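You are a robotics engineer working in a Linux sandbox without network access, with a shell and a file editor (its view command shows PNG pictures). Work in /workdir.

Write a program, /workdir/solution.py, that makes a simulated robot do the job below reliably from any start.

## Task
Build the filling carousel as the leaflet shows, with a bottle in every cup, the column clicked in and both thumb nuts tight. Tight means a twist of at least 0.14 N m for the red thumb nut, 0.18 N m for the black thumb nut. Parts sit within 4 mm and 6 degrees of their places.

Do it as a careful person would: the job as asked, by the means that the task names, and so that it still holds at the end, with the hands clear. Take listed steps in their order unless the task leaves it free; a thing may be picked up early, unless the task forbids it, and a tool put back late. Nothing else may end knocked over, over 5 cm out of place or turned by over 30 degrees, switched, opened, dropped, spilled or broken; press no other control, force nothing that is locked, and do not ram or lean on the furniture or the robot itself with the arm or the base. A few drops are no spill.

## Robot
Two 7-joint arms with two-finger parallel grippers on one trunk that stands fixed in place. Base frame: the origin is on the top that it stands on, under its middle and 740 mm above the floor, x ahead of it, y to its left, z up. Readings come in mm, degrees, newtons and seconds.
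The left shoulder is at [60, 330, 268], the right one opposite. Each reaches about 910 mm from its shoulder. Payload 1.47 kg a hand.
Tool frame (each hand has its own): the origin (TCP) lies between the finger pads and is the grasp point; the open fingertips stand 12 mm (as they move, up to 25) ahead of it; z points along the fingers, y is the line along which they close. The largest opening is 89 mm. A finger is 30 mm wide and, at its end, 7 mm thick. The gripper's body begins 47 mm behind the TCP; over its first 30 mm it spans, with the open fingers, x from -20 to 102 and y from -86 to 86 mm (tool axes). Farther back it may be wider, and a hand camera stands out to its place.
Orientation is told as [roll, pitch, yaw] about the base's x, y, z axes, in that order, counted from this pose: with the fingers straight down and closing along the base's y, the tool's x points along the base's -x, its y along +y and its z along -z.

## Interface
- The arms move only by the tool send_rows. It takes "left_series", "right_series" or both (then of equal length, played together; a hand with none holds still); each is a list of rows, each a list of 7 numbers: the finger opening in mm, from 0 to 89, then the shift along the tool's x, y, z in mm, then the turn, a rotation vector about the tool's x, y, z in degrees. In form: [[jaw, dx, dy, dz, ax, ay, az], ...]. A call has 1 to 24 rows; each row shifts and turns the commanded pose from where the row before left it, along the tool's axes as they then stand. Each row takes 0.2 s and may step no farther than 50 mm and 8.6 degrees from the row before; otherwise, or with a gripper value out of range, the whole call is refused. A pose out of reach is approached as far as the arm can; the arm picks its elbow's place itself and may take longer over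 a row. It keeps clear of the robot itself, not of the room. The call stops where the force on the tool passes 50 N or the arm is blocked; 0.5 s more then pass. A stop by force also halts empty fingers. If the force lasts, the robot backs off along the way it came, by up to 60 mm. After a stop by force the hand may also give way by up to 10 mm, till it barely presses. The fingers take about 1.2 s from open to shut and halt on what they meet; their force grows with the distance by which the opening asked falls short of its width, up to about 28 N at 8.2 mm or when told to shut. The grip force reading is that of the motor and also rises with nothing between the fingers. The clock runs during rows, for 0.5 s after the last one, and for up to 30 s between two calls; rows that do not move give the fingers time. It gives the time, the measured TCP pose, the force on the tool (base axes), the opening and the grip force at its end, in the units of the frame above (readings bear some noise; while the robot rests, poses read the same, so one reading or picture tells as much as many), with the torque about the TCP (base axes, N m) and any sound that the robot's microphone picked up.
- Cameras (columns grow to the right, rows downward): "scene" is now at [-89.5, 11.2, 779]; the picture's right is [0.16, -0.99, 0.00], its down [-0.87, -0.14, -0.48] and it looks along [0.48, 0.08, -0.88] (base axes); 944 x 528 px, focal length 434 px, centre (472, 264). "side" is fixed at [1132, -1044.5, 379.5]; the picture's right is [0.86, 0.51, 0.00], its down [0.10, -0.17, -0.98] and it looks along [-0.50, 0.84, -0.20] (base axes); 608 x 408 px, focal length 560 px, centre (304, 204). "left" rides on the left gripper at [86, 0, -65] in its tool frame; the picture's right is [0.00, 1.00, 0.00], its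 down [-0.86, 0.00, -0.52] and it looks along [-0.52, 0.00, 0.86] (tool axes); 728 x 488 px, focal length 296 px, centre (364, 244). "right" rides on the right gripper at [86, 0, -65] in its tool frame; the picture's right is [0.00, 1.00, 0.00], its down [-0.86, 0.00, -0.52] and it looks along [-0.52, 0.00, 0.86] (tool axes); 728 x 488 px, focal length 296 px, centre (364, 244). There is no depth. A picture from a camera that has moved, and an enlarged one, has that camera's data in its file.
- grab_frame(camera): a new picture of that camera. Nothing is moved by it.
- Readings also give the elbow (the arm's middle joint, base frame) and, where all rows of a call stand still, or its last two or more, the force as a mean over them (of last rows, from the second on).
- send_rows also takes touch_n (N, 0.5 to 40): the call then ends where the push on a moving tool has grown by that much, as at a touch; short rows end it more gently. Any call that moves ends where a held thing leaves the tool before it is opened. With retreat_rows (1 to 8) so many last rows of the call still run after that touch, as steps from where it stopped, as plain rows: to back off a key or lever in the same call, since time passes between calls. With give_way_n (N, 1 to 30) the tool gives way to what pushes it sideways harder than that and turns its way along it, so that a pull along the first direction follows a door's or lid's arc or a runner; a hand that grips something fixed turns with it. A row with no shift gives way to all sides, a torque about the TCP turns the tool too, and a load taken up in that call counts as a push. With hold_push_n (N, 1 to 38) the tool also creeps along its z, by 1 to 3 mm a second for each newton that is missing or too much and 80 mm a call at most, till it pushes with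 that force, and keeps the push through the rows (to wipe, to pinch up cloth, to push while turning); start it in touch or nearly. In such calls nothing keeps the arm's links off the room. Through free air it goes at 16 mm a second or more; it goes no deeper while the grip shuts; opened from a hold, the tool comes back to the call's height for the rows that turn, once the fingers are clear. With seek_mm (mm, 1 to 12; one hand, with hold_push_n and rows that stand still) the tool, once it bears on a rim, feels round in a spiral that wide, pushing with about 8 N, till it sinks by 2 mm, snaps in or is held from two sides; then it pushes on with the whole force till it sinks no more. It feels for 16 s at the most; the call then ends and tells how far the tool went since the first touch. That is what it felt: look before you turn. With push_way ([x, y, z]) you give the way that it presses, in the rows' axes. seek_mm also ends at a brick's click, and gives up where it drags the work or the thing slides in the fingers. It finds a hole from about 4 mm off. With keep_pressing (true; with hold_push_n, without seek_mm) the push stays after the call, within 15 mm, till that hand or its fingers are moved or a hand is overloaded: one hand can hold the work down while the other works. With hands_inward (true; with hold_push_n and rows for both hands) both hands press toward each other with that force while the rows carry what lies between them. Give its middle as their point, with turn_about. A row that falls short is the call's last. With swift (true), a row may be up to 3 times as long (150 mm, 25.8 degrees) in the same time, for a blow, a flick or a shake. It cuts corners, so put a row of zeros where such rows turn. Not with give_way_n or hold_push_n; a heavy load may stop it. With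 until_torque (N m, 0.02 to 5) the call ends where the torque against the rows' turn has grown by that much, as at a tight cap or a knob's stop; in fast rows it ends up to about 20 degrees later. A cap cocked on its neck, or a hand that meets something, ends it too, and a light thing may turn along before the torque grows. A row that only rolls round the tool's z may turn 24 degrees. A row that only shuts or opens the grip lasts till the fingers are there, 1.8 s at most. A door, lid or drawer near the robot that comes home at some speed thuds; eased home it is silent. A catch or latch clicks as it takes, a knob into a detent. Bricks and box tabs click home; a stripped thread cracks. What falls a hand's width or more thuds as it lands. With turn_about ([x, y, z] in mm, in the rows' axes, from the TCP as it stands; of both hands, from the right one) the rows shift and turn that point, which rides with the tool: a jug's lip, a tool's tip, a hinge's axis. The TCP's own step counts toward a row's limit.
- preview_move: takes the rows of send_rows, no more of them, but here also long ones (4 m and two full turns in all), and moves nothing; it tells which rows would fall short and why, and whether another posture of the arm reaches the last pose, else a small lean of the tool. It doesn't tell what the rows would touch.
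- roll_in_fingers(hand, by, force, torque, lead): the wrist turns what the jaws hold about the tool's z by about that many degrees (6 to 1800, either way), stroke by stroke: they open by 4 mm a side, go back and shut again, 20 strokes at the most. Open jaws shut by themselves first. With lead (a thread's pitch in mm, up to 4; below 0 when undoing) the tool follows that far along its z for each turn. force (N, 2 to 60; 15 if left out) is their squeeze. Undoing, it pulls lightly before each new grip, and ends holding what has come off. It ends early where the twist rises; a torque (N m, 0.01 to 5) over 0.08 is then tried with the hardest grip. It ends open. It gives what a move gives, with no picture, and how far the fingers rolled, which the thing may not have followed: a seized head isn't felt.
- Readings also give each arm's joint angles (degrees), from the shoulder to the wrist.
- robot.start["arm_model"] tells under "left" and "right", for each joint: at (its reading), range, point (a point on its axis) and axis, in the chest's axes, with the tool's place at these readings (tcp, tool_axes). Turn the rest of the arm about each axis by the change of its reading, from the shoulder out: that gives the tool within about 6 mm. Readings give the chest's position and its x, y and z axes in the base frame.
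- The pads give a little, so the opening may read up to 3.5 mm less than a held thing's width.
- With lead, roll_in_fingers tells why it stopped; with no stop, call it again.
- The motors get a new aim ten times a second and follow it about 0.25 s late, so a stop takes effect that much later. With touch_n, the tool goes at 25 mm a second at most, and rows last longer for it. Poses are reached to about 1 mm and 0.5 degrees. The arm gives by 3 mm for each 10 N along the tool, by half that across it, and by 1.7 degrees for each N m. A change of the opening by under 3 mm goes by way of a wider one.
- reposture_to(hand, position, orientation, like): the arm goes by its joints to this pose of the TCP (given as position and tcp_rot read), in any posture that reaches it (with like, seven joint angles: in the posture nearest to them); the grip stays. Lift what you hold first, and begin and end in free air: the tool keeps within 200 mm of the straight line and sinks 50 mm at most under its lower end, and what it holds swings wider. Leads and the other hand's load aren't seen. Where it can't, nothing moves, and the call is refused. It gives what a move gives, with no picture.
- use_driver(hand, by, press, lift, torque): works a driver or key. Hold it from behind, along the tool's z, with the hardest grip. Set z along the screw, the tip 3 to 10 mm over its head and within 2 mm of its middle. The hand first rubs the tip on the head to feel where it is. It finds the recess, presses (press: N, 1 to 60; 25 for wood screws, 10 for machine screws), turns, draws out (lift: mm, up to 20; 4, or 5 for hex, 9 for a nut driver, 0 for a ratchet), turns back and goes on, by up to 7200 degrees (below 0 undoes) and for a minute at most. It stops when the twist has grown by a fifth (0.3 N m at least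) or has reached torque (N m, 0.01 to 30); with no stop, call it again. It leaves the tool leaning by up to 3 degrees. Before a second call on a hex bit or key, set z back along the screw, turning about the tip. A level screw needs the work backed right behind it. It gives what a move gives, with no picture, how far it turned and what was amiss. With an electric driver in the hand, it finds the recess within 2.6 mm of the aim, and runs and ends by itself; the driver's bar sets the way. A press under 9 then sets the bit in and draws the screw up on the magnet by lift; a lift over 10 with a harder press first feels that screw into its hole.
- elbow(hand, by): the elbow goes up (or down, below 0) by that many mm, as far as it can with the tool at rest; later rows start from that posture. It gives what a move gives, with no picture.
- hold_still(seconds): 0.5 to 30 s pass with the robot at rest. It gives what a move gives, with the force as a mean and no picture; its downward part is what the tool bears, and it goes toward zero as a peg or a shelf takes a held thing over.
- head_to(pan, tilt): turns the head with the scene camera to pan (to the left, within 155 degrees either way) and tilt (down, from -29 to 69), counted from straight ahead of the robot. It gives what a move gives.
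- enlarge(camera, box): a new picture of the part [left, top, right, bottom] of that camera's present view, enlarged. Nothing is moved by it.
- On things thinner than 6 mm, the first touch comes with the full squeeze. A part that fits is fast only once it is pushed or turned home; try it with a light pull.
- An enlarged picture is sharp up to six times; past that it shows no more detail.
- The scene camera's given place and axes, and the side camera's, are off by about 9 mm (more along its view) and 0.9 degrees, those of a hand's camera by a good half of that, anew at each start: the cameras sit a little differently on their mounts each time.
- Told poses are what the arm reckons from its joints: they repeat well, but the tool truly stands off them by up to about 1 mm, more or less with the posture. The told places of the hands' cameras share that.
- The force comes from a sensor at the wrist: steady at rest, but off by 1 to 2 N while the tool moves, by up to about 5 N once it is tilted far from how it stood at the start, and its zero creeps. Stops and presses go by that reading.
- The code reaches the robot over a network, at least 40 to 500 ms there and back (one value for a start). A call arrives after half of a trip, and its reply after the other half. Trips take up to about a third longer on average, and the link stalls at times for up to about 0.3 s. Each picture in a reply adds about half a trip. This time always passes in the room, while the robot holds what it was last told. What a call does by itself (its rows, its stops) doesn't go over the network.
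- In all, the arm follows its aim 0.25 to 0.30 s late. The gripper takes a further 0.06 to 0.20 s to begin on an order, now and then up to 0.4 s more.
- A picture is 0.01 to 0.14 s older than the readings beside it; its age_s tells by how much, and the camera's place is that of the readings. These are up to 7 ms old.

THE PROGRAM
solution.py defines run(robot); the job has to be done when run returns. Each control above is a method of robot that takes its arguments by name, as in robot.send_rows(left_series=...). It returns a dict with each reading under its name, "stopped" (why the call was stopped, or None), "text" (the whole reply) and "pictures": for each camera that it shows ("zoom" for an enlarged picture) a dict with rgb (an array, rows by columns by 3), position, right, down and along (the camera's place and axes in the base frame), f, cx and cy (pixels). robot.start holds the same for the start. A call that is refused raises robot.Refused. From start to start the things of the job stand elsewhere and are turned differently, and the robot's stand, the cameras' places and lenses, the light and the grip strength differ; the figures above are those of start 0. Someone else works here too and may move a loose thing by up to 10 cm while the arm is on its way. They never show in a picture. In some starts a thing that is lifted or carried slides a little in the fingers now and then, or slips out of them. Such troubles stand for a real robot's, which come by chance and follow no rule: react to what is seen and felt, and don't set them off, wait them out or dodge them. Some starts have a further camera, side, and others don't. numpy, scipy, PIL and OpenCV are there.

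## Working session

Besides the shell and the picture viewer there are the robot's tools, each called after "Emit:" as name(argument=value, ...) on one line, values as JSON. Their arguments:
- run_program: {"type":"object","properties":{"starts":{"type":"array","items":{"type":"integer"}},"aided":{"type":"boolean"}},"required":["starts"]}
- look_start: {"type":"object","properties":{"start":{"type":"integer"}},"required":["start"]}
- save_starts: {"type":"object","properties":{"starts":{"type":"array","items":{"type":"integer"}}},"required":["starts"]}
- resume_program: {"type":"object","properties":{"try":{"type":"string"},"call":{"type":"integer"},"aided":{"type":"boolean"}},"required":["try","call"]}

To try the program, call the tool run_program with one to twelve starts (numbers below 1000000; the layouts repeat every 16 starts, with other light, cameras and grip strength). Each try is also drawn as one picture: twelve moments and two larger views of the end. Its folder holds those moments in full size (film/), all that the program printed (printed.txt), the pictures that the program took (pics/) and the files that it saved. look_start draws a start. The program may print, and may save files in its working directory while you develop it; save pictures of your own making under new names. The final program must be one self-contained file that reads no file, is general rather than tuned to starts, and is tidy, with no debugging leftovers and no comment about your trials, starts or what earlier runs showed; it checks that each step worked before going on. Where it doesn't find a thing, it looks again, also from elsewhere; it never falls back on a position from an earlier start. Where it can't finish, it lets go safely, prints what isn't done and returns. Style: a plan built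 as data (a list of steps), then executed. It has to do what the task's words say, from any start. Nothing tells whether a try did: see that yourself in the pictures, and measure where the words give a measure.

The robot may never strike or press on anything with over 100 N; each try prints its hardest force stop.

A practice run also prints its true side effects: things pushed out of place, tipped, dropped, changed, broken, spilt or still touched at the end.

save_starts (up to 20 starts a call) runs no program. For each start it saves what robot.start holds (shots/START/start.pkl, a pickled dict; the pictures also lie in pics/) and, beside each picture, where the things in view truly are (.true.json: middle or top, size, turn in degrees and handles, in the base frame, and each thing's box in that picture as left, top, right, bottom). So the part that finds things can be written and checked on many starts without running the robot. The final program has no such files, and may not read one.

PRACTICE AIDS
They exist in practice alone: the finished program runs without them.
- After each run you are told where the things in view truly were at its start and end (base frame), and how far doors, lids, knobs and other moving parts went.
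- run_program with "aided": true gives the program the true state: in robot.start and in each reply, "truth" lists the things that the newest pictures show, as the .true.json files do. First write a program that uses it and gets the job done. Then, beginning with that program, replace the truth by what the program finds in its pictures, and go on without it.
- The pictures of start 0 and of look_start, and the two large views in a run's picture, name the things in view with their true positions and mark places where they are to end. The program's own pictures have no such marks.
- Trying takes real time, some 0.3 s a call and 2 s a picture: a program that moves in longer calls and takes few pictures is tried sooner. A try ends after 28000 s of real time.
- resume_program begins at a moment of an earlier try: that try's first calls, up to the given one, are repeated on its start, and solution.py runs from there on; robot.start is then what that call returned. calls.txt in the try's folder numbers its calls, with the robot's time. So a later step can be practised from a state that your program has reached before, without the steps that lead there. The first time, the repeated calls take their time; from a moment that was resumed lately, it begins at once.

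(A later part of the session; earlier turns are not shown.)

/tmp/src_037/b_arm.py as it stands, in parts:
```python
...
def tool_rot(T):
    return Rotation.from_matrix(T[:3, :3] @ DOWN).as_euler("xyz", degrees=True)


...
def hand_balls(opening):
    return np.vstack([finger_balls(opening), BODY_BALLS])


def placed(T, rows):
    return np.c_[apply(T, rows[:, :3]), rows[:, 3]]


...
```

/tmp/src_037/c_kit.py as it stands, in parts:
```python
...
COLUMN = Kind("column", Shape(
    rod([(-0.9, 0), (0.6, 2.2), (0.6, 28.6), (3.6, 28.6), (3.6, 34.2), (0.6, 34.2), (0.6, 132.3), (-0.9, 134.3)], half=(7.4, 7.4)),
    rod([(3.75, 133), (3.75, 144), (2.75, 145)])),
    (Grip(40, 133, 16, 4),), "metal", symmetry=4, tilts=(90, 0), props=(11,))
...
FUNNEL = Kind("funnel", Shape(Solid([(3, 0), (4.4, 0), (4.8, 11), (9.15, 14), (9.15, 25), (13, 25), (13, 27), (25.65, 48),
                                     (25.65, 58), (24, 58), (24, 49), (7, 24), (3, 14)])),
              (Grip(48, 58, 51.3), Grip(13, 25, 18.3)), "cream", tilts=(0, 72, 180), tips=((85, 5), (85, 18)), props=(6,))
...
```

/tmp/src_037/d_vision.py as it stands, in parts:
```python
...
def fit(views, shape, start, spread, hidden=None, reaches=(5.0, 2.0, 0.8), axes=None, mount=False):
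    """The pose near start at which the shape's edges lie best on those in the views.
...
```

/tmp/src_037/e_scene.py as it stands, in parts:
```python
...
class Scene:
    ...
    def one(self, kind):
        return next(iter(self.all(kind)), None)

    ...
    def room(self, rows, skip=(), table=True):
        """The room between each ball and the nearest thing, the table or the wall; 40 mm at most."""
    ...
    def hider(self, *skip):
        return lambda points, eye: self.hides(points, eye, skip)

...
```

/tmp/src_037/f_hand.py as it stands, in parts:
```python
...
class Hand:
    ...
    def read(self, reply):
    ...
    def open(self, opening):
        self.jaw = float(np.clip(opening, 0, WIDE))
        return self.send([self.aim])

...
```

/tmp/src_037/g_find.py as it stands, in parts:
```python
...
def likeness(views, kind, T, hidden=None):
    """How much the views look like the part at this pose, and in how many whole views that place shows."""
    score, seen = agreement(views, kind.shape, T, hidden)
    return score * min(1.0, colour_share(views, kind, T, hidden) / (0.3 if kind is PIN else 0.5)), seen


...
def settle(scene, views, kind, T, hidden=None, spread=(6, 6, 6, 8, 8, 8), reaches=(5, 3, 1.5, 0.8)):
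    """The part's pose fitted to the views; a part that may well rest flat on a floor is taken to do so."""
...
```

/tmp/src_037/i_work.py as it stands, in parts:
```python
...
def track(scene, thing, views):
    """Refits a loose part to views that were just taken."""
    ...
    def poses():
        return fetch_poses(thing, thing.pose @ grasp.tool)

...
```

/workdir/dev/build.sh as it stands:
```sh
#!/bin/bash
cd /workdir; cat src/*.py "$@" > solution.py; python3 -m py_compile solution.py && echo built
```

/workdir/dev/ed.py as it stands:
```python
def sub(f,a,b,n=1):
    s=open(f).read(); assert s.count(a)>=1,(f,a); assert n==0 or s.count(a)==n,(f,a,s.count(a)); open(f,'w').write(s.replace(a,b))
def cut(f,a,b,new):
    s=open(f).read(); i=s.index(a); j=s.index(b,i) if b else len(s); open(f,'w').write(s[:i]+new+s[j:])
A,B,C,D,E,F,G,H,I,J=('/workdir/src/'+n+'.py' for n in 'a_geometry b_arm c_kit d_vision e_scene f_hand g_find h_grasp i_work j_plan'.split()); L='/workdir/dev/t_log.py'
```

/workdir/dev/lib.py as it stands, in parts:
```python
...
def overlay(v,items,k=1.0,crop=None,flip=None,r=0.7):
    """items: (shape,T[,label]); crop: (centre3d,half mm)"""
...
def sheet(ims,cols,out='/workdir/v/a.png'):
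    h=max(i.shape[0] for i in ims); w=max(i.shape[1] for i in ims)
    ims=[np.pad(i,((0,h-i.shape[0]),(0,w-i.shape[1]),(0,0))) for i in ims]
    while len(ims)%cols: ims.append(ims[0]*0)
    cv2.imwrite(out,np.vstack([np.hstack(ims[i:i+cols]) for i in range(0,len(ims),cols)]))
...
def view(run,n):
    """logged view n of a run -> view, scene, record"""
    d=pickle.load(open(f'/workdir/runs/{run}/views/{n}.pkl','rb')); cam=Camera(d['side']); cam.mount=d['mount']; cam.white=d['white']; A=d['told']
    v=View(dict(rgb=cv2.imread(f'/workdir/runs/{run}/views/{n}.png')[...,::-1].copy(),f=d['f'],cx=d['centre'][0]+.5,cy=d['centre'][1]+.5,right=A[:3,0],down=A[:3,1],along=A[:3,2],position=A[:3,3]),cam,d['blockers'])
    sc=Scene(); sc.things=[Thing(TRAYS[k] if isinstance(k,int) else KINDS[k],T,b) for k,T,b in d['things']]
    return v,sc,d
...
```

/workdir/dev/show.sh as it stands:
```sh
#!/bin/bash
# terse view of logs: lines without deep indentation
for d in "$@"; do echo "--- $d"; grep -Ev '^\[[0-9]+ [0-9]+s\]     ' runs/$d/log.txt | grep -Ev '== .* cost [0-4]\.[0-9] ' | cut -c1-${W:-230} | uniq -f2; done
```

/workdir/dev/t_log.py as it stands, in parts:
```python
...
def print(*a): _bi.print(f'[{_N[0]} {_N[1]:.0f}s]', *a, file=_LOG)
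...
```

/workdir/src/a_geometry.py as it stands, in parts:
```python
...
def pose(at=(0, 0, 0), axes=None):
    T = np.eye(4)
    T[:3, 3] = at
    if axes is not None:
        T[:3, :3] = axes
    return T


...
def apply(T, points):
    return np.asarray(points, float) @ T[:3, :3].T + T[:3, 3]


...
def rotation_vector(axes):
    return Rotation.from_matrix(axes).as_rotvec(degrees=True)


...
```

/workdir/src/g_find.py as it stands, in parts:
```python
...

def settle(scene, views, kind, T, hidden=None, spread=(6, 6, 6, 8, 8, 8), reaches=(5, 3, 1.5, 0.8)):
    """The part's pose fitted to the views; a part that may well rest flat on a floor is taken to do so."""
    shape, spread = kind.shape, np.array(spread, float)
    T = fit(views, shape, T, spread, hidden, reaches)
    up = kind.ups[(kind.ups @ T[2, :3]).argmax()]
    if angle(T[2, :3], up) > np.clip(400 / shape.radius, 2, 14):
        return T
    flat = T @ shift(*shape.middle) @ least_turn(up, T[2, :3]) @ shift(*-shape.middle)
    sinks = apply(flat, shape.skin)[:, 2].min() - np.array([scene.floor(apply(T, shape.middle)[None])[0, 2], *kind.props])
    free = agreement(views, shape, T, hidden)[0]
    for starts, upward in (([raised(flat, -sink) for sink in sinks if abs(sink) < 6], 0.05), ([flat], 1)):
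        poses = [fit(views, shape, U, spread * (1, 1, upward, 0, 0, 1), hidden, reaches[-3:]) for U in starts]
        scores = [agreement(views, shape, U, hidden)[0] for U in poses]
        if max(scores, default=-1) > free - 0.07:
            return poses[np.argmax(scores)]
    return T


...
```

View /workdir/v/a.png

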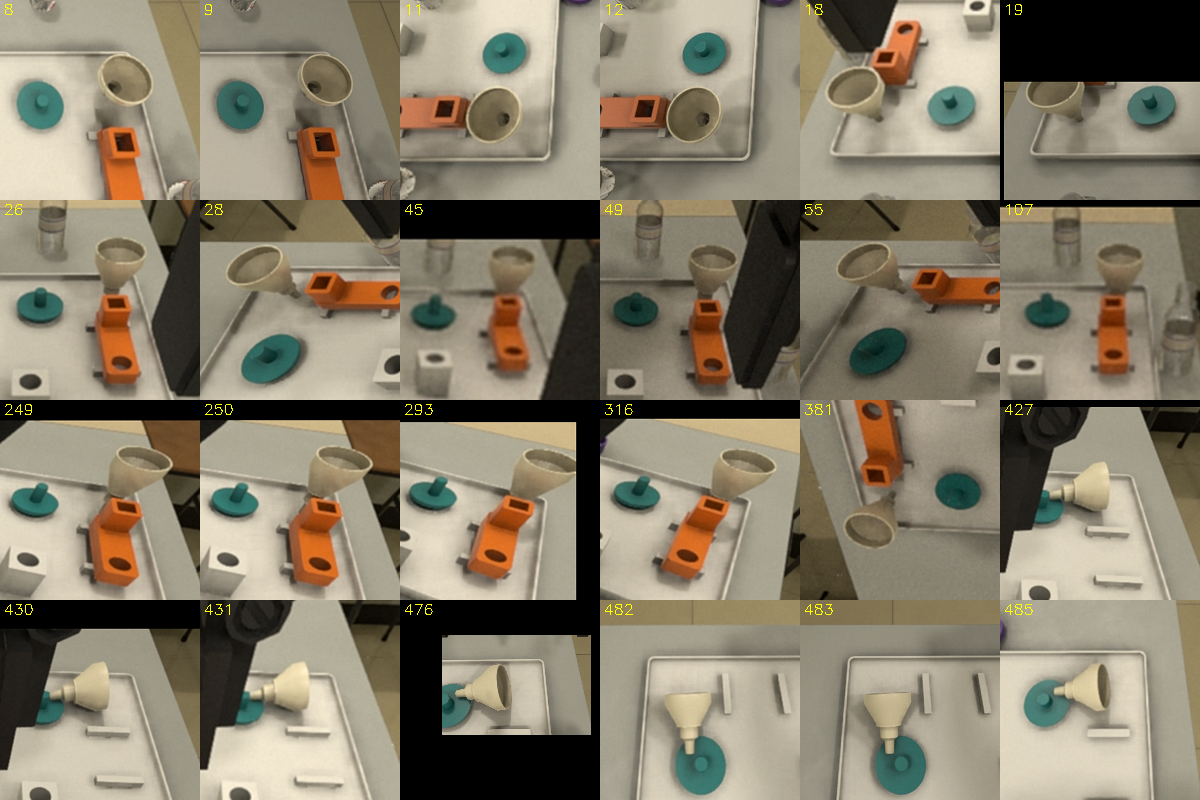

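```bash
cd /workdir; awk -F'[][ ]' '$2>=408 && $2<=438' runs/042_start33/log.txt | cut -c1-170; sed -n 410,430p runs/042_start33/calls.txt | tr '\n' ';'; cat > /tmp/in.py <<'EOF'
exec(open('/workdir/dev/lib.py').read())
run='042_start33'
ns=sorted(int(os.path.basename(f)[:-4]) for f in glob.glob(f'/workdir/runs/{run}/views/*.pkl'))
ims=[]
for n in ns:
    if 385<n<430:
        v,sc,d=view(run,n); f=sc.one(FUNNEL); one=Scene(); one.things=[f]
        print(n,d['side'],d['at'][:3,3].round(),tool_rot(d['at']).round(),d['width'],'room',one.room(placed(d['at'],hand_balls(round(d['width']))),table=False).min().round(1))
        if 414<n<428: ims.append(overlay(v,[(FUNNEL.shape,f.pose)],k=0.8))
sheet(ims,2)
EOF
OMP_NUM_THREADS=1 python3 /tmp/in.py
```

```text
[408 732s]      send r touch=6 | row 3 (right hand): TOUCH | F [-0.7 -0.9  0.7] w 24.0 at [379.8  55.7 122.5]
[408 732s]      sink 0.5
[411 735s]      sits spacer tube [ 0.4 -0.5  0.1 -0.2  0.   0.5] 0.82 0.87 
[414 740s] == funnel arm [540. 207.  26.] t0 left cost 2.8 w25.6 slant 0 tip [-0. -0. 14.] 0cpu
[417 744s]      track [-0.  -0.5  0.5  0.  -0.  -0.1] 0.84 1.00
[420 745s]      track [-0.   0.  -0.1  0.   0.  -0. ] 0.85 1.00
[422 748s]      send l touch=7 |  | F [-0.2  0.4  0.3] w 45.2 at [539.8 237.5  50.3]
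[424 751s]      send l touch=12 |  | F [-0.1  0.6  0.4] w 26.0 at [539.6 237.3  59. ]
[427 755s]  SLID funnel arm [-1.  -0.2  8.5  0.1 -0.5 -0.1] w 26.0  g [-0.  0.  1.] 0.84 0.83
[427 755s] funnel arm: the funnel arm has slid in the fingers
[430 759s]      hold funnel arm [-0.   0.1 -0.1 -0.   0.1  0. ] w 26.0  g [-0. -0.  1.] 0.83 0.85
[432 759s]      base [-0.   0.1 -0. ] onto [-0.   0.1  0.   0.   0.  -0. ]
[436 764s]      send l touch=6 | row 2 (left hand): TOUCH | F [-0.4  0.5  0.8] w 26.0 at [380.9  42.7 167.1]
[436 764s]      sink 0.4
410 734.7 s send_rows;411 734.8 s enlarge;412 736.8 s reposture_to;413 738.3 s reposture_to;414 740.0 s reposture_to;415 742.0 s send_rows;416 743.6 s reposture_to;417 743.7 s enlarge;418 744.3 s preview_move;419 745.1 s send_rows;420 745.2 s enlarge;421 746.3 s send_rows;422 748.2 s send_rows;423 749.6 s send_rows;424 750.6 s send_rows;425 751.6 s send_rows;426 755.1 s send_rows;427 755.2 s enlarge;428 757.4 s send_rows;429 758.7 s send_rows;430 758.8 s enlarge;388 right [384. -20. 171.] [ -0.  60. -87.] 23.2 room 40.0
392 right [575. -49. 154.] [  0.  -0. -97.] 44.5 room 40.0
395 right [574. -50. 109.] [ -0.  -0. -96.] 44.5 room 40.0
402 right [380.  54. 258.] [  0.  -0. -87.] 24.0 room 40.0
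403 right [380.  54. 258.] [  0.  -0. -87.] 24.0 room 40.0
404 right [380.  54. 258.] [  0.  -0. -87.] 24.0 room 40.0
411 right [380.  56. 179.] [  0.   0. -87.] 31.2 room 40.0
417 left [540. 238. 125.] [ 0. -0. 90.] 45.2 room 40.0
420 left [541. 238.  81.] [ 0.  0. 90.] 45.2 room 18.8
427 left [380.  44. 225.] [-0.  0. 94.] 26.0 room 40.0
```

View /workdir/v/a.png

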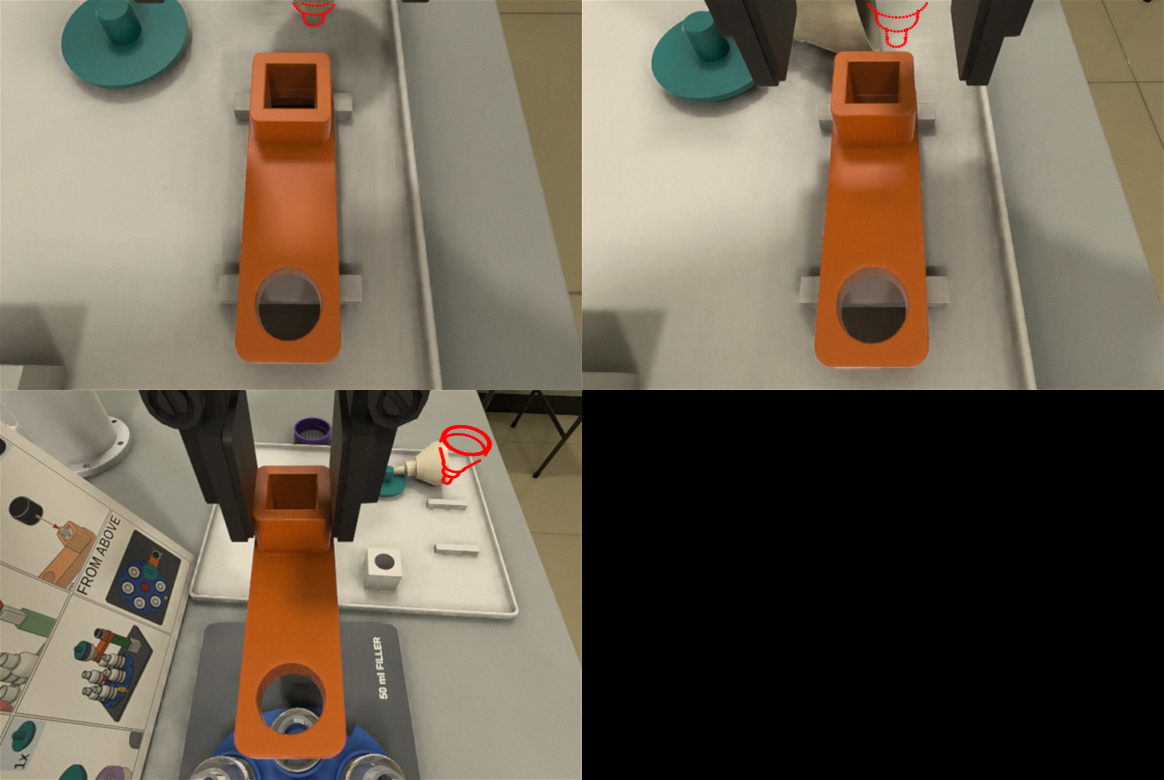

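```bash
cd /workdir; awk -F'[][ ]' '$2>=352 && $2<=386' runs/042_start33/log.txt | cut -c1-170; grep -n "^COLUMN" -A12 src/c_kit.py; cat > /tmp/in.py <<'EOF'
exec(open('/workdir/dev/lib.py').read())
run='042_start33'
ns=sorted(int(os.path.basename(f)[:-4]) for f in glob.glob(f'/workdir/runs/{run}/views/*.pkl'))
ims=[]; prev=None
for n in ns:
    if 355<n<378:
        v,sc,d=view(run,n); f=sc.one(COLUMN)
        print(n,f.middle,rotation_vector(f.pose[:3,:3]),likeness([v],COLUMN,f.pose,sc.hider(f)))
        ims.append(overlay(v,[(COLUMN.shape,f.pose)],k=0.8))
sheet(ims,2)
EOF
OMP_NUM_THREADS=1 python3 /tmp/in.py
```

```text
[353 654s]      sits bottle [-0.3 -0.  -0.   0.1  0.2 -0.1] 0.68 0.93 
[354 656s]   SWERVE left [ 21.   3. -12. 108.   4.  76. -42.] [ 27.   3. -19. 108.   5.  76. -43.]
[355 659s] == column [ 314. -376.   22.] t90 right cost 9.2 w16 slant 45 tip [ 4.  -0.  62.5] 0cpu
[359 667s]      track [ 0.3 -2.8 -7.  -0.   0.   0.4] 0.66 1.00
[359 667s] column: the column lies otherwise than it seemed
[361 670s] == column [ 314. -379.   15.] t90 right cost 13.8 w16 slant 30 tip [  0.   -0.  117.5] 2cpu
[365 678s]      track [ 0.3  1.2  6.9  0.   0.  -0.3] 0.71 1.00
[365 678s] column: the column lies otherwise than it seemed
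[367 680s] == column [ 314. -378.   22.] t90 right cost 10.2 w16 slant 30 tip [  4.   -0.  117.5] 2cpu
[370 685s]      track [ 0.   0.3 -0.   0.  -0.  -0. ] 0.73 1.00
[373 686s]      track [ 0.1 -0.1  0.1  0.   0.  -0. ] 0.72 1.00
[375 689s]      send r touch=7 |  | F [ 0.1 -0.7 -0.2] w 35.5 at [ 312.1 -320.5   39.7]
[377 692s]      send r touch=12 |  | F [ 0.  -0.7 -1.3] w 16.0 at [ 311.9 -319.6   47.7]
[380 698s]  SLID column [-0.3  0.7 -1.4 -0.1 -0.2  0.1] w 16.0  g [-0.9 -0.   0.5] 0.65 0.58
[381 698s]      base [ 0.  0. -0.] onto [ 0.  0.  0.  0.  0. -0.]
[385 704s]    send r touch=6 | heard: snap / row 1 (right hand): TOUCH | F [-0.8 -0.4 -4.4] w 16.0 at [381.8  26.3 143. ]
[385 704s]      sink -1.5
124:COLUMN = Kind("column", Shape(
125-    rod([(-0.9, 0), (0.6, 2.2), (0.6, 28.6), (3.6, 28.6), (3.6, 34.2), (0.6, 34.2), (0.6, 132.3), (-0.9, 134.3)], half=(7.4, 7.4)),
126-    rod([(3.75, 133), (3.75, 144), (2.75, 145)])),
127-    (Grip(40, 133, 16, 4),), "metal", symmetry=4, tilts=(90, 0), props=(11,))
128-
129-TUBE = Kind("spacer tube", Shape(square_tube(24, 17.2, 0, 70)),
130-            (Grip(0, 70, 24, 4), *[Grip(0, 70, 24 + give, 4, phase=sense * phase, give=give) for sense in (1, -1)
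131-                                   for phase, give in ((7.5, 2.4), (15, 4.5), (22.5, 6.1), (30, 7.3), (41, 8.2))]),
132-            "green", symmetry=4, tilts=(0, 90), two_ended=True)
133-
134-ARM = Kind("funnel arm", Shape(block((92.7, 30, 12), shift(-31.35), 4), square_tube(25.6, 17, 11, 30),
135-                               rod([(9.7, 0), (9.7, 12)], frame=ARM_HOLE, cut=True), block((17, 17, 12), shift(), cut=True)),
136-           (Grip(13, 30, 25.6, 4), Grip(0, 12, 30, 2, -31)), "orange", symmetry=1,
359 [ 313.82 -376.07   21.99] [-71.3   67.96  71.3 ] (np.float64(0.596741841567943), 1.0)
365 [ 314.14 -378.88   15.04] [-71.6   67.76  71.6 ] (np.float64(0.30839818468355745), 1.0)
370 [ 314.47 -377.71   21.99] [-71.41  67.89  71.41] (np.float64(0.729586470295441), 1.0)
373 [ 314.47 -377.38   21.98] [-71.4  67.9  71.4] (np.float64(0.7117307820114134), 1.0)
```

View /workdir/v/a.png

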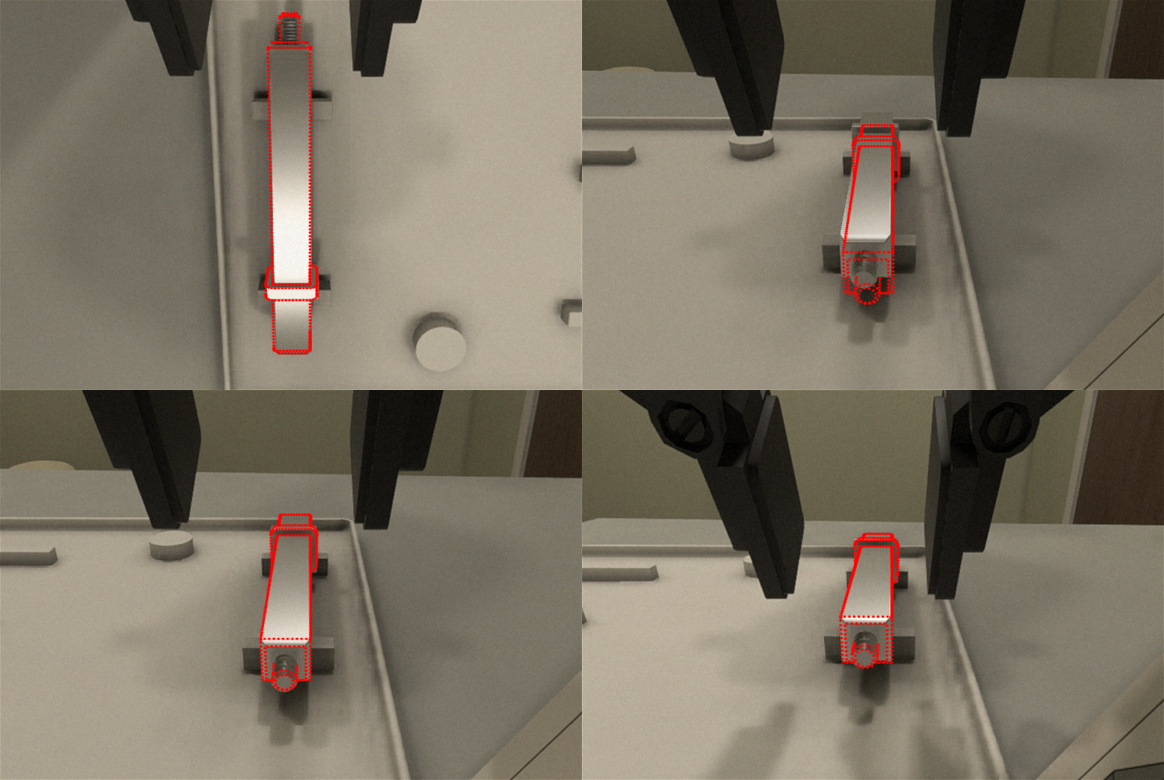

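```bash
cd /workdir; python3 - <<'EOF'
exec(open('/workdir/dev/ed.py').read())
sub(G,'''def settle(scene, views, kind, T, hidden=None, spread=(6, 6, 6, 8, 8, 8), reaches=(5, 3, 1.5, 0.8)):
    """The part's pose fitted to the views; a part that may well rest flat on a floor is taken to do so."""
    shape, spread = kind.shape, np.array(spread, float)
    T = fit(views, shape, T, spread, hidden, reaches)
''','''def settle(scene, views, kind, start, hidden=None, spread=(6, 6, 6, 8, 8, 8), reaches=(5, 3, 1.5, 0.8)):
    """The part's pose fitted to the views; a part that may well rest flat on a floor is taken to do so."""
    shape, spread = kind.shape, np.array(spread, float)
    T = fit(views, shape, start, spread, hidden, reaches)
''')
sub(G,'''        if max(scores, default=-1) > free - 0.07:
            return poses[np.argmax(scores)]
''','''        if max(scores, default=-1) > free - 0.07:
            return poses[np.argmax([score - 0.01 * abs(apply(U - start, shape.middle)[2]) for score, U in zip(scores, poses)])]
''')
EOF
cat > /tmp/in.py <<'EOF'
exec(open('/workdir/dev/lib.py').read())
for n in (359,365):
    v,sc,d=view('042_start33',n); f=sc.one(COLUMN); a=f.middle; track(sc,f,[v]); print(a,f.middle)
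EOF
OMP_NUM_THREADS=1 python3 /tmp/in.py; dev/build.sh dev/t_log.py; rm -rf /tmp/src_043; cp -r src /tmp/src_043
```

```text
[ 313.82 -376.07   21.99] [ 314.27 -376.47   21.97]
[ 314.14 -378.88   15.04] [ 314.47 -377.71   21.99]
built
```

Emit:
run_program(starts=[62,48,53,57])

```text
start 62: the program ran to its end; ended at 1049 s after 530 calls; force stops 0; side effects: none; picture: runs/043_start62/film.png
truly, at the start (base frame, mm): carousel base middle [512.0, 10.0, 30.0], turned 85.0 degrees; thrust ring middle [370.0, -377.0, 16.0], turned 90.0 degrees; turntable middle [519.0, -402.0, 27.0], turned 84.0 degrees; index pin middle [447.0, -208.0, 26.0], turned 35.0 degrees; ruled bottle middle [318.0, 456.0, 40.0], turned -149.0 degrees; ruled bottle middle [409.0, 491.0, 40.0], turned 46.0 degrees; ruled bottle middle [476.0, 454.0, 40.0], turned -165.0 degrees; ruled bottle middle [331.0, -67.0, 40.0], turned 107.0 degrees; ruled bottle middle [423.0, 319.0, 44.0], turned -154.0 degrees; ruled bottle middle [230.0, 267.0, 40.0], turned -168.0 degrees; spacer tube middle [340.0, -122.0, 35.0], turned 119.0 degrees; funnel arm middle [566.0, 353.0, 25.0], turned -155.0 degrees; collar funnel middle [349.0, 74.0, 29.0], turned 121.0 degrees; strainer middle [448.0, 242.0, 13.0], turned -165.0 degrees; dust lid middle [351.0, 332.0, 17.0], turned 87.0 degrees; square column middle [300.0, -297.0, 22.0], turned 81.0 degrees
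truly, at the end (base frame, mm): carousel base middle [512.0, 10.0, 30.0], turned 85.0 degrees; thrust ring middle [509.0, -21.0, 17.0], turned 90.0 degrees; turntable middle [509.0, -22.0, 34.0], turned 84.0 degrees; index pin middle [581.0, -29.0, 26.0], turned 117.0 degrees; ruled bottle middle [551.0, -53.0, 63.0], turned -140.0 degrees; ruled bottle middle [462.0, -43.0, 63.0], turned 65.0 degrees; ruled bottle middle [515.0, 30.0, 63.0], turned -170.0 degrees; ruled bottle middle [504.0, -73.0, 63.0], turned 132.0 degrees; ruled bottle middle [467.0, 8.0, 63.0], turned -179.0 degrees; ruled bottle middle [557.0, 0.0, 63.0], turned -176.0 degrees; spacer tube middle [520.0, 93.0, 85.0], turned 84.0 degrees; funnel arm middle [516.0, 62.0, 135.0], turned 84.0 degrees; collar funnel middle [513.0, 30.0, 135.0], turned 119.0 degrees; strainer middle [513.0, 30.0, 167.0], turned -162.0 degrees; dust lid middle [512.0, 30.0, 183.0], turned 79.0 degrees; square column middle [520.0, 93.0, 87.0], turned -6.0 degrees
calls 530 sim 1049 cpu 80 real 1065 MB 661

start 48: the program ran to its end; ended at 1017 s after 539 calls; force stops 0; side effects: none; picture: runs/043_start48/film.png
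truly, at the start (base frame, mm): carousel base middle [433.0, 65.0, 30.0], turned 91.0 degrees; thrust ring middle [370.0, -327.0, 16.0], turned 90.0 degrees; turntable middle [500.0, -277.0, 27.0], turned 90.0 degrees; index pin middle [600.0, -5.0, 22.0], turned -101.0 degrees; ruled bottle middle [217.0, 322.0, 40.0], turned 30.0 degrees; ruled bottle middle [566.0, 155.0, 40.0], turned -87.0 degrees; ruled bottle middle [391.0, 226.0, 44.0], turned -135.0 degrees; ruled bottle middle [448.0, 476.0, 40.0], turned 46.0 degrees; ruled bottle middle [547.0, 498.0, 40.0], turned 58.0 degrees; ruled bottle middle [199.0, 501.0, 40.0], turned 78.0 degrees; spacer tube middle [478.0, -157.0, 39.0], turned 4.0 degrees; funnel arm middle [552.0, 359.0, 27.0], turned -4.0 degrees; collar funnel middle [567.0, 273.0, 33.0], turned -107.0 degrees; strainer middle [450.0, 359.0, 13.0], turned -109.0 degrees; dust lid middle [352.0, 488.0, 13.0], turned 67.0 degrees; square column middle [300.0, -247.0, 22.0], turned -70.0 degrees
truly, at the end (base frame, mm): carousel base middle [433.0, 65.0, 30.0], turned 91.0 degrees; thrust ring middle [433.0, 33.0, 17.0], turned 88.0 degrees; turntable middle [434.0, 33.0, 34.0], turned 92.0 degrees; index pin middle [507.0, 35.0, 26.0], turned -67.0 degrees; ruled bottle middle [480.0, 9.0, 63.0], turned 27.0 degrees; ruled bottle middle [432.0, 85.0, 63.0], turned -88.0 degrees; ruled bottle middle [435.0, -19.0, 63.0], turned -137.0 degrees; ruled bottle middle [390.0, 6.0, 63.0], turned 63.0 degrees; ruled bottle middle [389.0, 58.0, 63.0], turned 36.0 degrees; ruled bottle middle [478.0, 61.0, 63.0], turned 88.0 degrees; spacer tube middle [431.0, 148.0, 85.0], turned 1.0 degrees; funnel arm middle [432.0, 117.0, 135.0], turned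 91.0 degrees; collar funnel middle [433.0, 85.0, 135.0], turned -107.0 degrees; strainer middle [434.0, 85.0, 167.0], turned -108.0 degrees; dust lid middle [433.0, 85.0, 183.0], turned 59.0 degrees; square column middle [431.0, 148.0, 87.0], turned 1.0 degrees
calls 539 sim 1017 cpu 130 real 1105 MB 666

start 53: the program ran to its end; ended at 992 s after 522 calls; force stops 0; side effects: none; picture: runs/043_start53/film.png
truly, at the start (base frame, mm): carousel base middle [377.0, 51.0, 30.0], turned 86.0 degrees; thrust ring middle [382.0, -348.0, 16.0], turned 91.0 degrees; turntable middle [511.0, -295.0, 27.0], turned 91.0 degrees; index pin middle [445.0, -176.0, 26.0], turned -81.0 degrees; ruled bottle middle [472.0, 307.0, 44.0], turned -176.0 degrees; ruled bottle middle [185.0, 449.0, 40.0], turned 5.0 degrees; ruled bottle middle [327.0, 402.0, 44.0], turned -11.0 degrees; ruled bottle middle [565.0, 45.0, 40.0], turned 29.0 degrees; ruled bottle middle [402.0, 365.0, 44.0], turned 1.0 degrees; ruled bottle middle [463.0, 385.0, 44.0], turned -40.0 degrees; spacer tube middle [541.0, -13.0, 35.0], turned 46.0 degrees; funnel arm middle [567.0, 346.0, 27.0], turned -70.0 degrees; collar funnel middle [280.0, 329.0, 33.0], turned -80.0 degrees; strainer middle [473.0, 522.0, 9.0], turned -34.0 degrees; dust lid middle [341.0, 499.0, 13.0], turned 29.0 degrees; square column middle [311.0, -269.0, 22.0], turned -60.0 degrees
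truly, at the end (base frame, mm): carousel base middle [377.0, 51.0, 30.0], turned 86.0 degrees; thrust ring middle [374.0, 20.0, 17.0], turned 92.0 degrees; turntable middle [374.0, 19.0, 34.0], turned 86.0 degrees; index pin middle [447.0, 14.0, 26.0], turned -85.0 degrees; ruled bottle middle [332.0, 47.0, 63.0], turned 165.0 degrees; ruled bottle middle [422.0, 42.0, 63.0], turned 11.0 degrees; ruled bottle middle [418.0, -10.0, 63.0], turned -38.0 degrees; ruled bottle middle [378.0, 70.0, 63.0], turned 40.0 degrees; ruled bottle middle [371.0, -33.0, 63.0], turned -5.0 degrees; ruled bottle middle [328.0, -4.0, 63.0], turned -23.0 degrees; spacer tube middle [383.0, 133.0, 85.0], turned 86.0 degrees; funnel arm middle [381.0, 103.0, 135.0], turned 86.0 degrees; collar funnel middle [378.0, 71.0, 135.0], turned -79.0 degrees; strainer middle [378.0, 71.0, 167.0], turned -38.0 degrees; dust lid middle [378.0, 71.0, 183.0], turned 26.0 degrees; square column middle [383.0, 134.0, 87.0], turned -4.0 degrees
calls 522 sim 992 cpu 109 real 1046 MB 669

start 57: the program ran to its end; ended at 1090 s after 537 calls; force stops 0; side effects: none; picture: runs/043_start57/film.png
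truly, at the start (base frame, mm): carousel base middle [412.0, -13.0, 30.0], turned 179.0 degrees; thrust ring middle [370.0, -327.0, 16.0], turned 90.0 degrees; turntable middle [491.0, -356.0, 27.0], turned 173.0 degrees; index pin middle [590.0, -226.0, 22.0], turned -160.0 degrees; ruled bottle middle [468.0, 369.0, 44.0], turned 123.0 degrees; ruled bottle middle [395.0, 267.0, 44.0], turned 133.0 degrees; ruled bottle middle [450.0, 137.0, 40.0], turned 180.0 degrees; ruled bottle middle [581.0, 79.0, 40.0], turned 165.0 degrees; ruled bottle middle [548.0, 393.0, 44.0], turned -21.0 degrees; ruled bottle middle [483.0, 283.0, 44.0], turned 115.0 degrees; spacer tube middle [519.0, 161.0, 35.0], turned -112.0 degrees; funnel arm middle [376.0, 411.0, 24.0], turned 123.0 degrees; collar funnel middle [271.0, 523.0, 29.0], turned 134.0 degrees; strainer middle [611.0, 282.0, 9.0], turned -153.0 degrees; dust lid middle [491.0, 505.0, 13.0], turned -135.0 degrees; square column middle [300.0, -247.0, 22.0], turned 62.0 degrees
truly, at the end (base frame, mm): carousel base middle [412.0, -13.0, 30.0], turned 179.0 degrees; thrust ring middle [445.0, -13.0, 17.0], turned 84.0 degrees; turntable middle [444.0, -13.0, 34.0], turned 178.0 degrees; index pin middle [445.0, 60.0, 26.0], turned -106.0 degrees; ruled bottle middle [496.0, -15.0, 63.0], turned 110.0 degrees; ruled bottle middle [420.0, 32.0, 63.0], turned 136.0 degrees; ruled bottle middle [472.0, 31.0, 63.0], turned -163.0 degrees; ruled bottle middle [393.0, -13.0, 63.0], turned 166.0 degrees; ruled bottle middle [417.0, -57.0, 63.0], turned -10.0 degrees; ruled bottle middle [469.0, -59.0, 63.0], turned 104.0 degrees; spacer tube middle [330.0, -12.0, 85.0], turned -91.0 degrees; funnel arm middle [360.0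, -12.0, 135.0], turned 179.0 degrees; collar funnel middle [393.0, -13.0, 135.0], turned 135.0 degrees; strainer middle [393.0, -13.0, 167.0], turned -154.0 degrees; dust lid middle [393.0, -13.0, 183.0], turned -135.0 degrees; square column middle [329.0, -11.0, 87.0], turned 89.0 degrees
calls 537 sim 1090 cpu 129 real 1140 MB 668
```

```bash
cd /workdir; for r in runs/043*; do W=200 dev/show.sh $(basename $r) | grep -v "SHORT\|SWERVE\|winding\|cost [0-5]\.\|tighten True" | head -30; grep "tighten" $r/log.txt | cut -c1-150; done
```

```text
--- 043_start48
[56 81s] survey 35cpu [] [array([-0.3, -5.1, -1.7, -0.1,  0.3,  0.4]), array([-1.6, -2.7,  0.8, -0.4, -0.3, -0. ])]
[105 173s] == red thumb nut [ 128. -207.    8.] t0 right None 0cpu
[107 177s] == red thumb nut [ 128. -207.    8.] t0 left None 0cpu
[119 190s] == red thumb nut [ 128. -207.    8.] t0 right cost 15.2 w27.3 slant 50 tip [-7.4  3.  13. ] 26cpu
[139 230s] put down [ 412. -289.   12.] 0
[161 400s]    roll r torqu=0.17 | fingers rolled: 462.0 / strokes: 5 / stopped: the twist at the wrist rose to the torque asked for | F [-0.3 -0.2 -0.2] w 42.0 at [433.7  32.8  79. ]
[312 562s] == bottle [198. 500.  40.] t0 left cost 6.2 w19.2 slant 30 tip [-4.   0.6 70. ] 28cpu
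[337 620s] == column [ 299. -246.   22.] t90 right cost 9.5 w16 slant 45 tip [ 4.   0.  62.5] 0cpu
[359 650s]    send r touch=6 | heard: snap / row 1 (right hand): TOUCH | F [-0.1 -0.3 -1.8] w 16.0 at [417.6 147.8  95.6]
[412 715s] == black thumb nut [ 533. -110.    8.] t0 right cost 8.9 w27.3 slant 0 tip [ 0.  0. 10.] 1cpu
[435 897s]    roll r torqu=0.22 | fingers rolled: 542.0 / strokes: 6 / stopped: the twist at the wrist rose to the torque asked for | F [ 0.1 -0.2 -0.2] w 42.8 at [431.4 148.  178.6]
[539 1017s] The carousel is built.
[539 1017s] END [539, 1017.4]
[172 411s]    tighten True [0.2, 0.2, 0.13, 0.13, 0.08, 0.13, 0.16, 0.23, 0.03]
[454 914s]    tighten True [0.26, 0.24, 0.2, 0.19, 0.14, 0.14, 0.15, 0.2, 0.22, 0.25, 0.23, 0.2, 0.17, 0.15, 0.13, 0.07, -0.01]
--- 043_start53
[56 83s] survey 35cpu [] [array([ 2.3, -3.7,  0.6, -0.2, -0.1, -0.1]), array([ 3.2, -0.1,  0.5, -0.3, -0.1, -0.2])]
[128 346s]    roll r torqu=0.17 | fingers rolled: 362.0 / strokes: 5 / stopped: the twist at the wrist rose to the torque asked for | F [-0.4  0.3 -0.5] w 41.6 at [375.3  19.8  81.3]
[274 502s] == bottle [185. 449.  40.] t0 left cost 8.5 w34 slant 30 tip [ 0.  -0.  32.5] 21cpu
[300 555s] == column [ 311. -268.   22.] t90 right cost 9.8 w16 slant 45 tip [ 4.   0.  62.5] 1cpu
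[323 591s]    send r hold_=10 | the right: [2.9, -1.5, -29.7] / heard: snap / row 6 (right hand): it sank and bears again, or is held from two sides | F [0.  0.3 0.3] w 16.1 at [372.8 134.7  94.8]
[342 616s]  SLID spacer tube [-1.7  1.1  0.7 -0.4  0.  -0. ] w 23.9  g [0. 0. 1.] 0.86 0.73
[383 674s] == black thumb nut [ 151. -226.    8.] t0 right None 0cpu
[383 674s] == black thumb nut [ 151. -226.    8.] t0 left None 0cpu
[391 681s] == black thumb nut [ 151. -226.    8.] t0 right cost 9.1 w27.3 slant 30 tip [-7.4  3.1 10. ] 14cpu
[409 707s] put down [ 424. -216.   12.] 0
[433 881s]    roll r torqu=0.22 | fingers rolled: 443.0 / strokes: 5 / stopped: the twist at the wrist rose to the torque asked for | F [-0.9  0.4 -0.5] w 42.1 at [384.  134.3 178. ]
[522 992s] The carousel is built.
[522 992s] END [522, 992.4]
[134 352s]    tighten True [0.21, 0.21, 0.25, 0.01]
[437 886s]    tighten True [0.37, 0.24]
--- 043_start57
[56 87s] survey 37cpu [] [array([ 4.2, -2.7,  5.6,  0.1, -0.1,  0. ]), array([ 3. ,  2. ,  7.7,  0.1,  0. , -0.1])]
[98 175s]  SLID turntable [-1.1  0.3  0.9  0.1  0.1  0. ] w 29.6  g [0. 0. 1.] 0.76 0.75
[106 186s] == red thumb nut [ 186. -230.    8.] t0 right None 0cpu
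[108 190s] == red thumb nut [ 186. -230.    8.] t0 left None 0cpu
[108 190s] == red thumb nut [ 186. -230.    8.] t0 right cost 7.0 w27.3 slant 20 tip [-6.9  4.1  8.5] 35cpu
[132 251s] put down [ 388. -228.   12.] 0
[154 425s]    roll r torqu=0.17 | fingers rolled: 387.0 / strokes: 5 / stopped: the twist at the wrist rose to the torque asked for | F [0.3 0.2 0.1] w 41.5 at [443.4 -13.2  78.2]
[321 626s] == column [ 300. -246.   22.] t90 right cost 9.4 w16 slant 45 tip [ 4.  -0.  62.5] 0cpu
[335 651s]   DRIFT right [ 95. -27. -54. 158.  57.  14.  76.] [ 99. -31. -60. 160.  45.  11.  84.]
[342 658s]    send r hold_=10 | the right: [0.1, -0.6, -1.0] / heard: snap / row 6 (right hand): it sank and bears again, or is held from two sides | F [ 0.5  0.9 -1.9] w 16.0 at [328.9 -25.1  95.7]
[383 714s] funnel arm: the fingers did not get the funnel arm
[398 732s] stock 1cpu gone [] new [('funnel arm', [376.0, 412.0, 22.0], 0)] missing []
[422 767s] == black thumb nut [ 202. -292.    8.] t0 right None 1cpu
[449 956s]    roll l torqu=0.22 | fingers rolled: 445.0 / strokes: 5 / stopped: the twist at the wrist rose to the torque asked for | F [ 0.8  0.3 -0.5] w 42.2 at [328.8 -11.1 180. ]
[477 1004s]    send l hold_=10 | the left: [-1.9, 0.9, -12.0] / row 6 (left hand): it sank and bears again, or is held from two sides | F [ 0.5  0.7 -0.3] w 51.3 at [396.4 -14.7 174.8]
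[537 1090s] The carousel is built.
[537 1090s] END [537, 1090.0]
[158 430s]    tighten True [0.3, 0.19]
[453 962s]    tighten True [0.33, 0.04]
--- 043_start62
[55 80s] survey 35cpu [] [array([-2.7, -5. , -8.4, -0.3,  0.2,  0.2]), array([ 0. ,  3.8, -1.3, -0.4, -0.5, -0.2])]
[106 181s] == red thumb nut [ 232. -296.    8.] t0 right None 1cpu
[132 364s]    roll l torqu=0.17 | fingers rolled: 489.0 / strokes: 5 / stopped: the twist at the wrist rose to the torque asked for | F [ 0.  -0.1  0.3] w 41.6 at [508.5 -23.   80.5]
[269 540s]   DRIFT left [  1.  46.  54.  81. -38.  73. -22.] [-106.  -46.  126.   80.   37.   73.  -63.]
[309 588s] == column [ 300. -295.   23.] t90 right cost 9.1 w16 slant 30 tip [ 4.  -0.  67.5] 1cpu
[322 608s]  SLID column [-1.2 -0.2 -0.8 -0.2 -0.  -0. ] w 16.0  g [-0.9  0.   0.5] 0.72 0.68
[328 618s]    send r hold_=10 | the right: [-0.3, -0.6, -1.0] / heard: snap / row 6 (right hand): it sank and bears again, or is held from two sides | F [-0.3 -0.3  0.5] w 16.0 at [502.6  94.   95.1]
[361 666s] funnel arm: the funnel arm lies otherwise than it seemed
[401 724s] black thumb nut: the black thumb nut is not where it was
[417 744s] stock 0cpu gone [] new [('black thumb nut', [399.0, -211.0, 12.0], 0)] missing []
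[440 927s]    roll r torqu=0.22 | fingers rolled: 489.0 / strokes: 5 / stopped: the twist at the wrist rose to the torque asked for | F [ 0.3 -0.3  0.4] w 41.6 at [520.4  92.2 177. ]
[530 1049s] The carousel is built.
[530 1049s] END [530, 1049.1]
[136 369s]    tighten True [0.33, 0.05]
[444 932s]    tighten True [0.33, 0.19]
```

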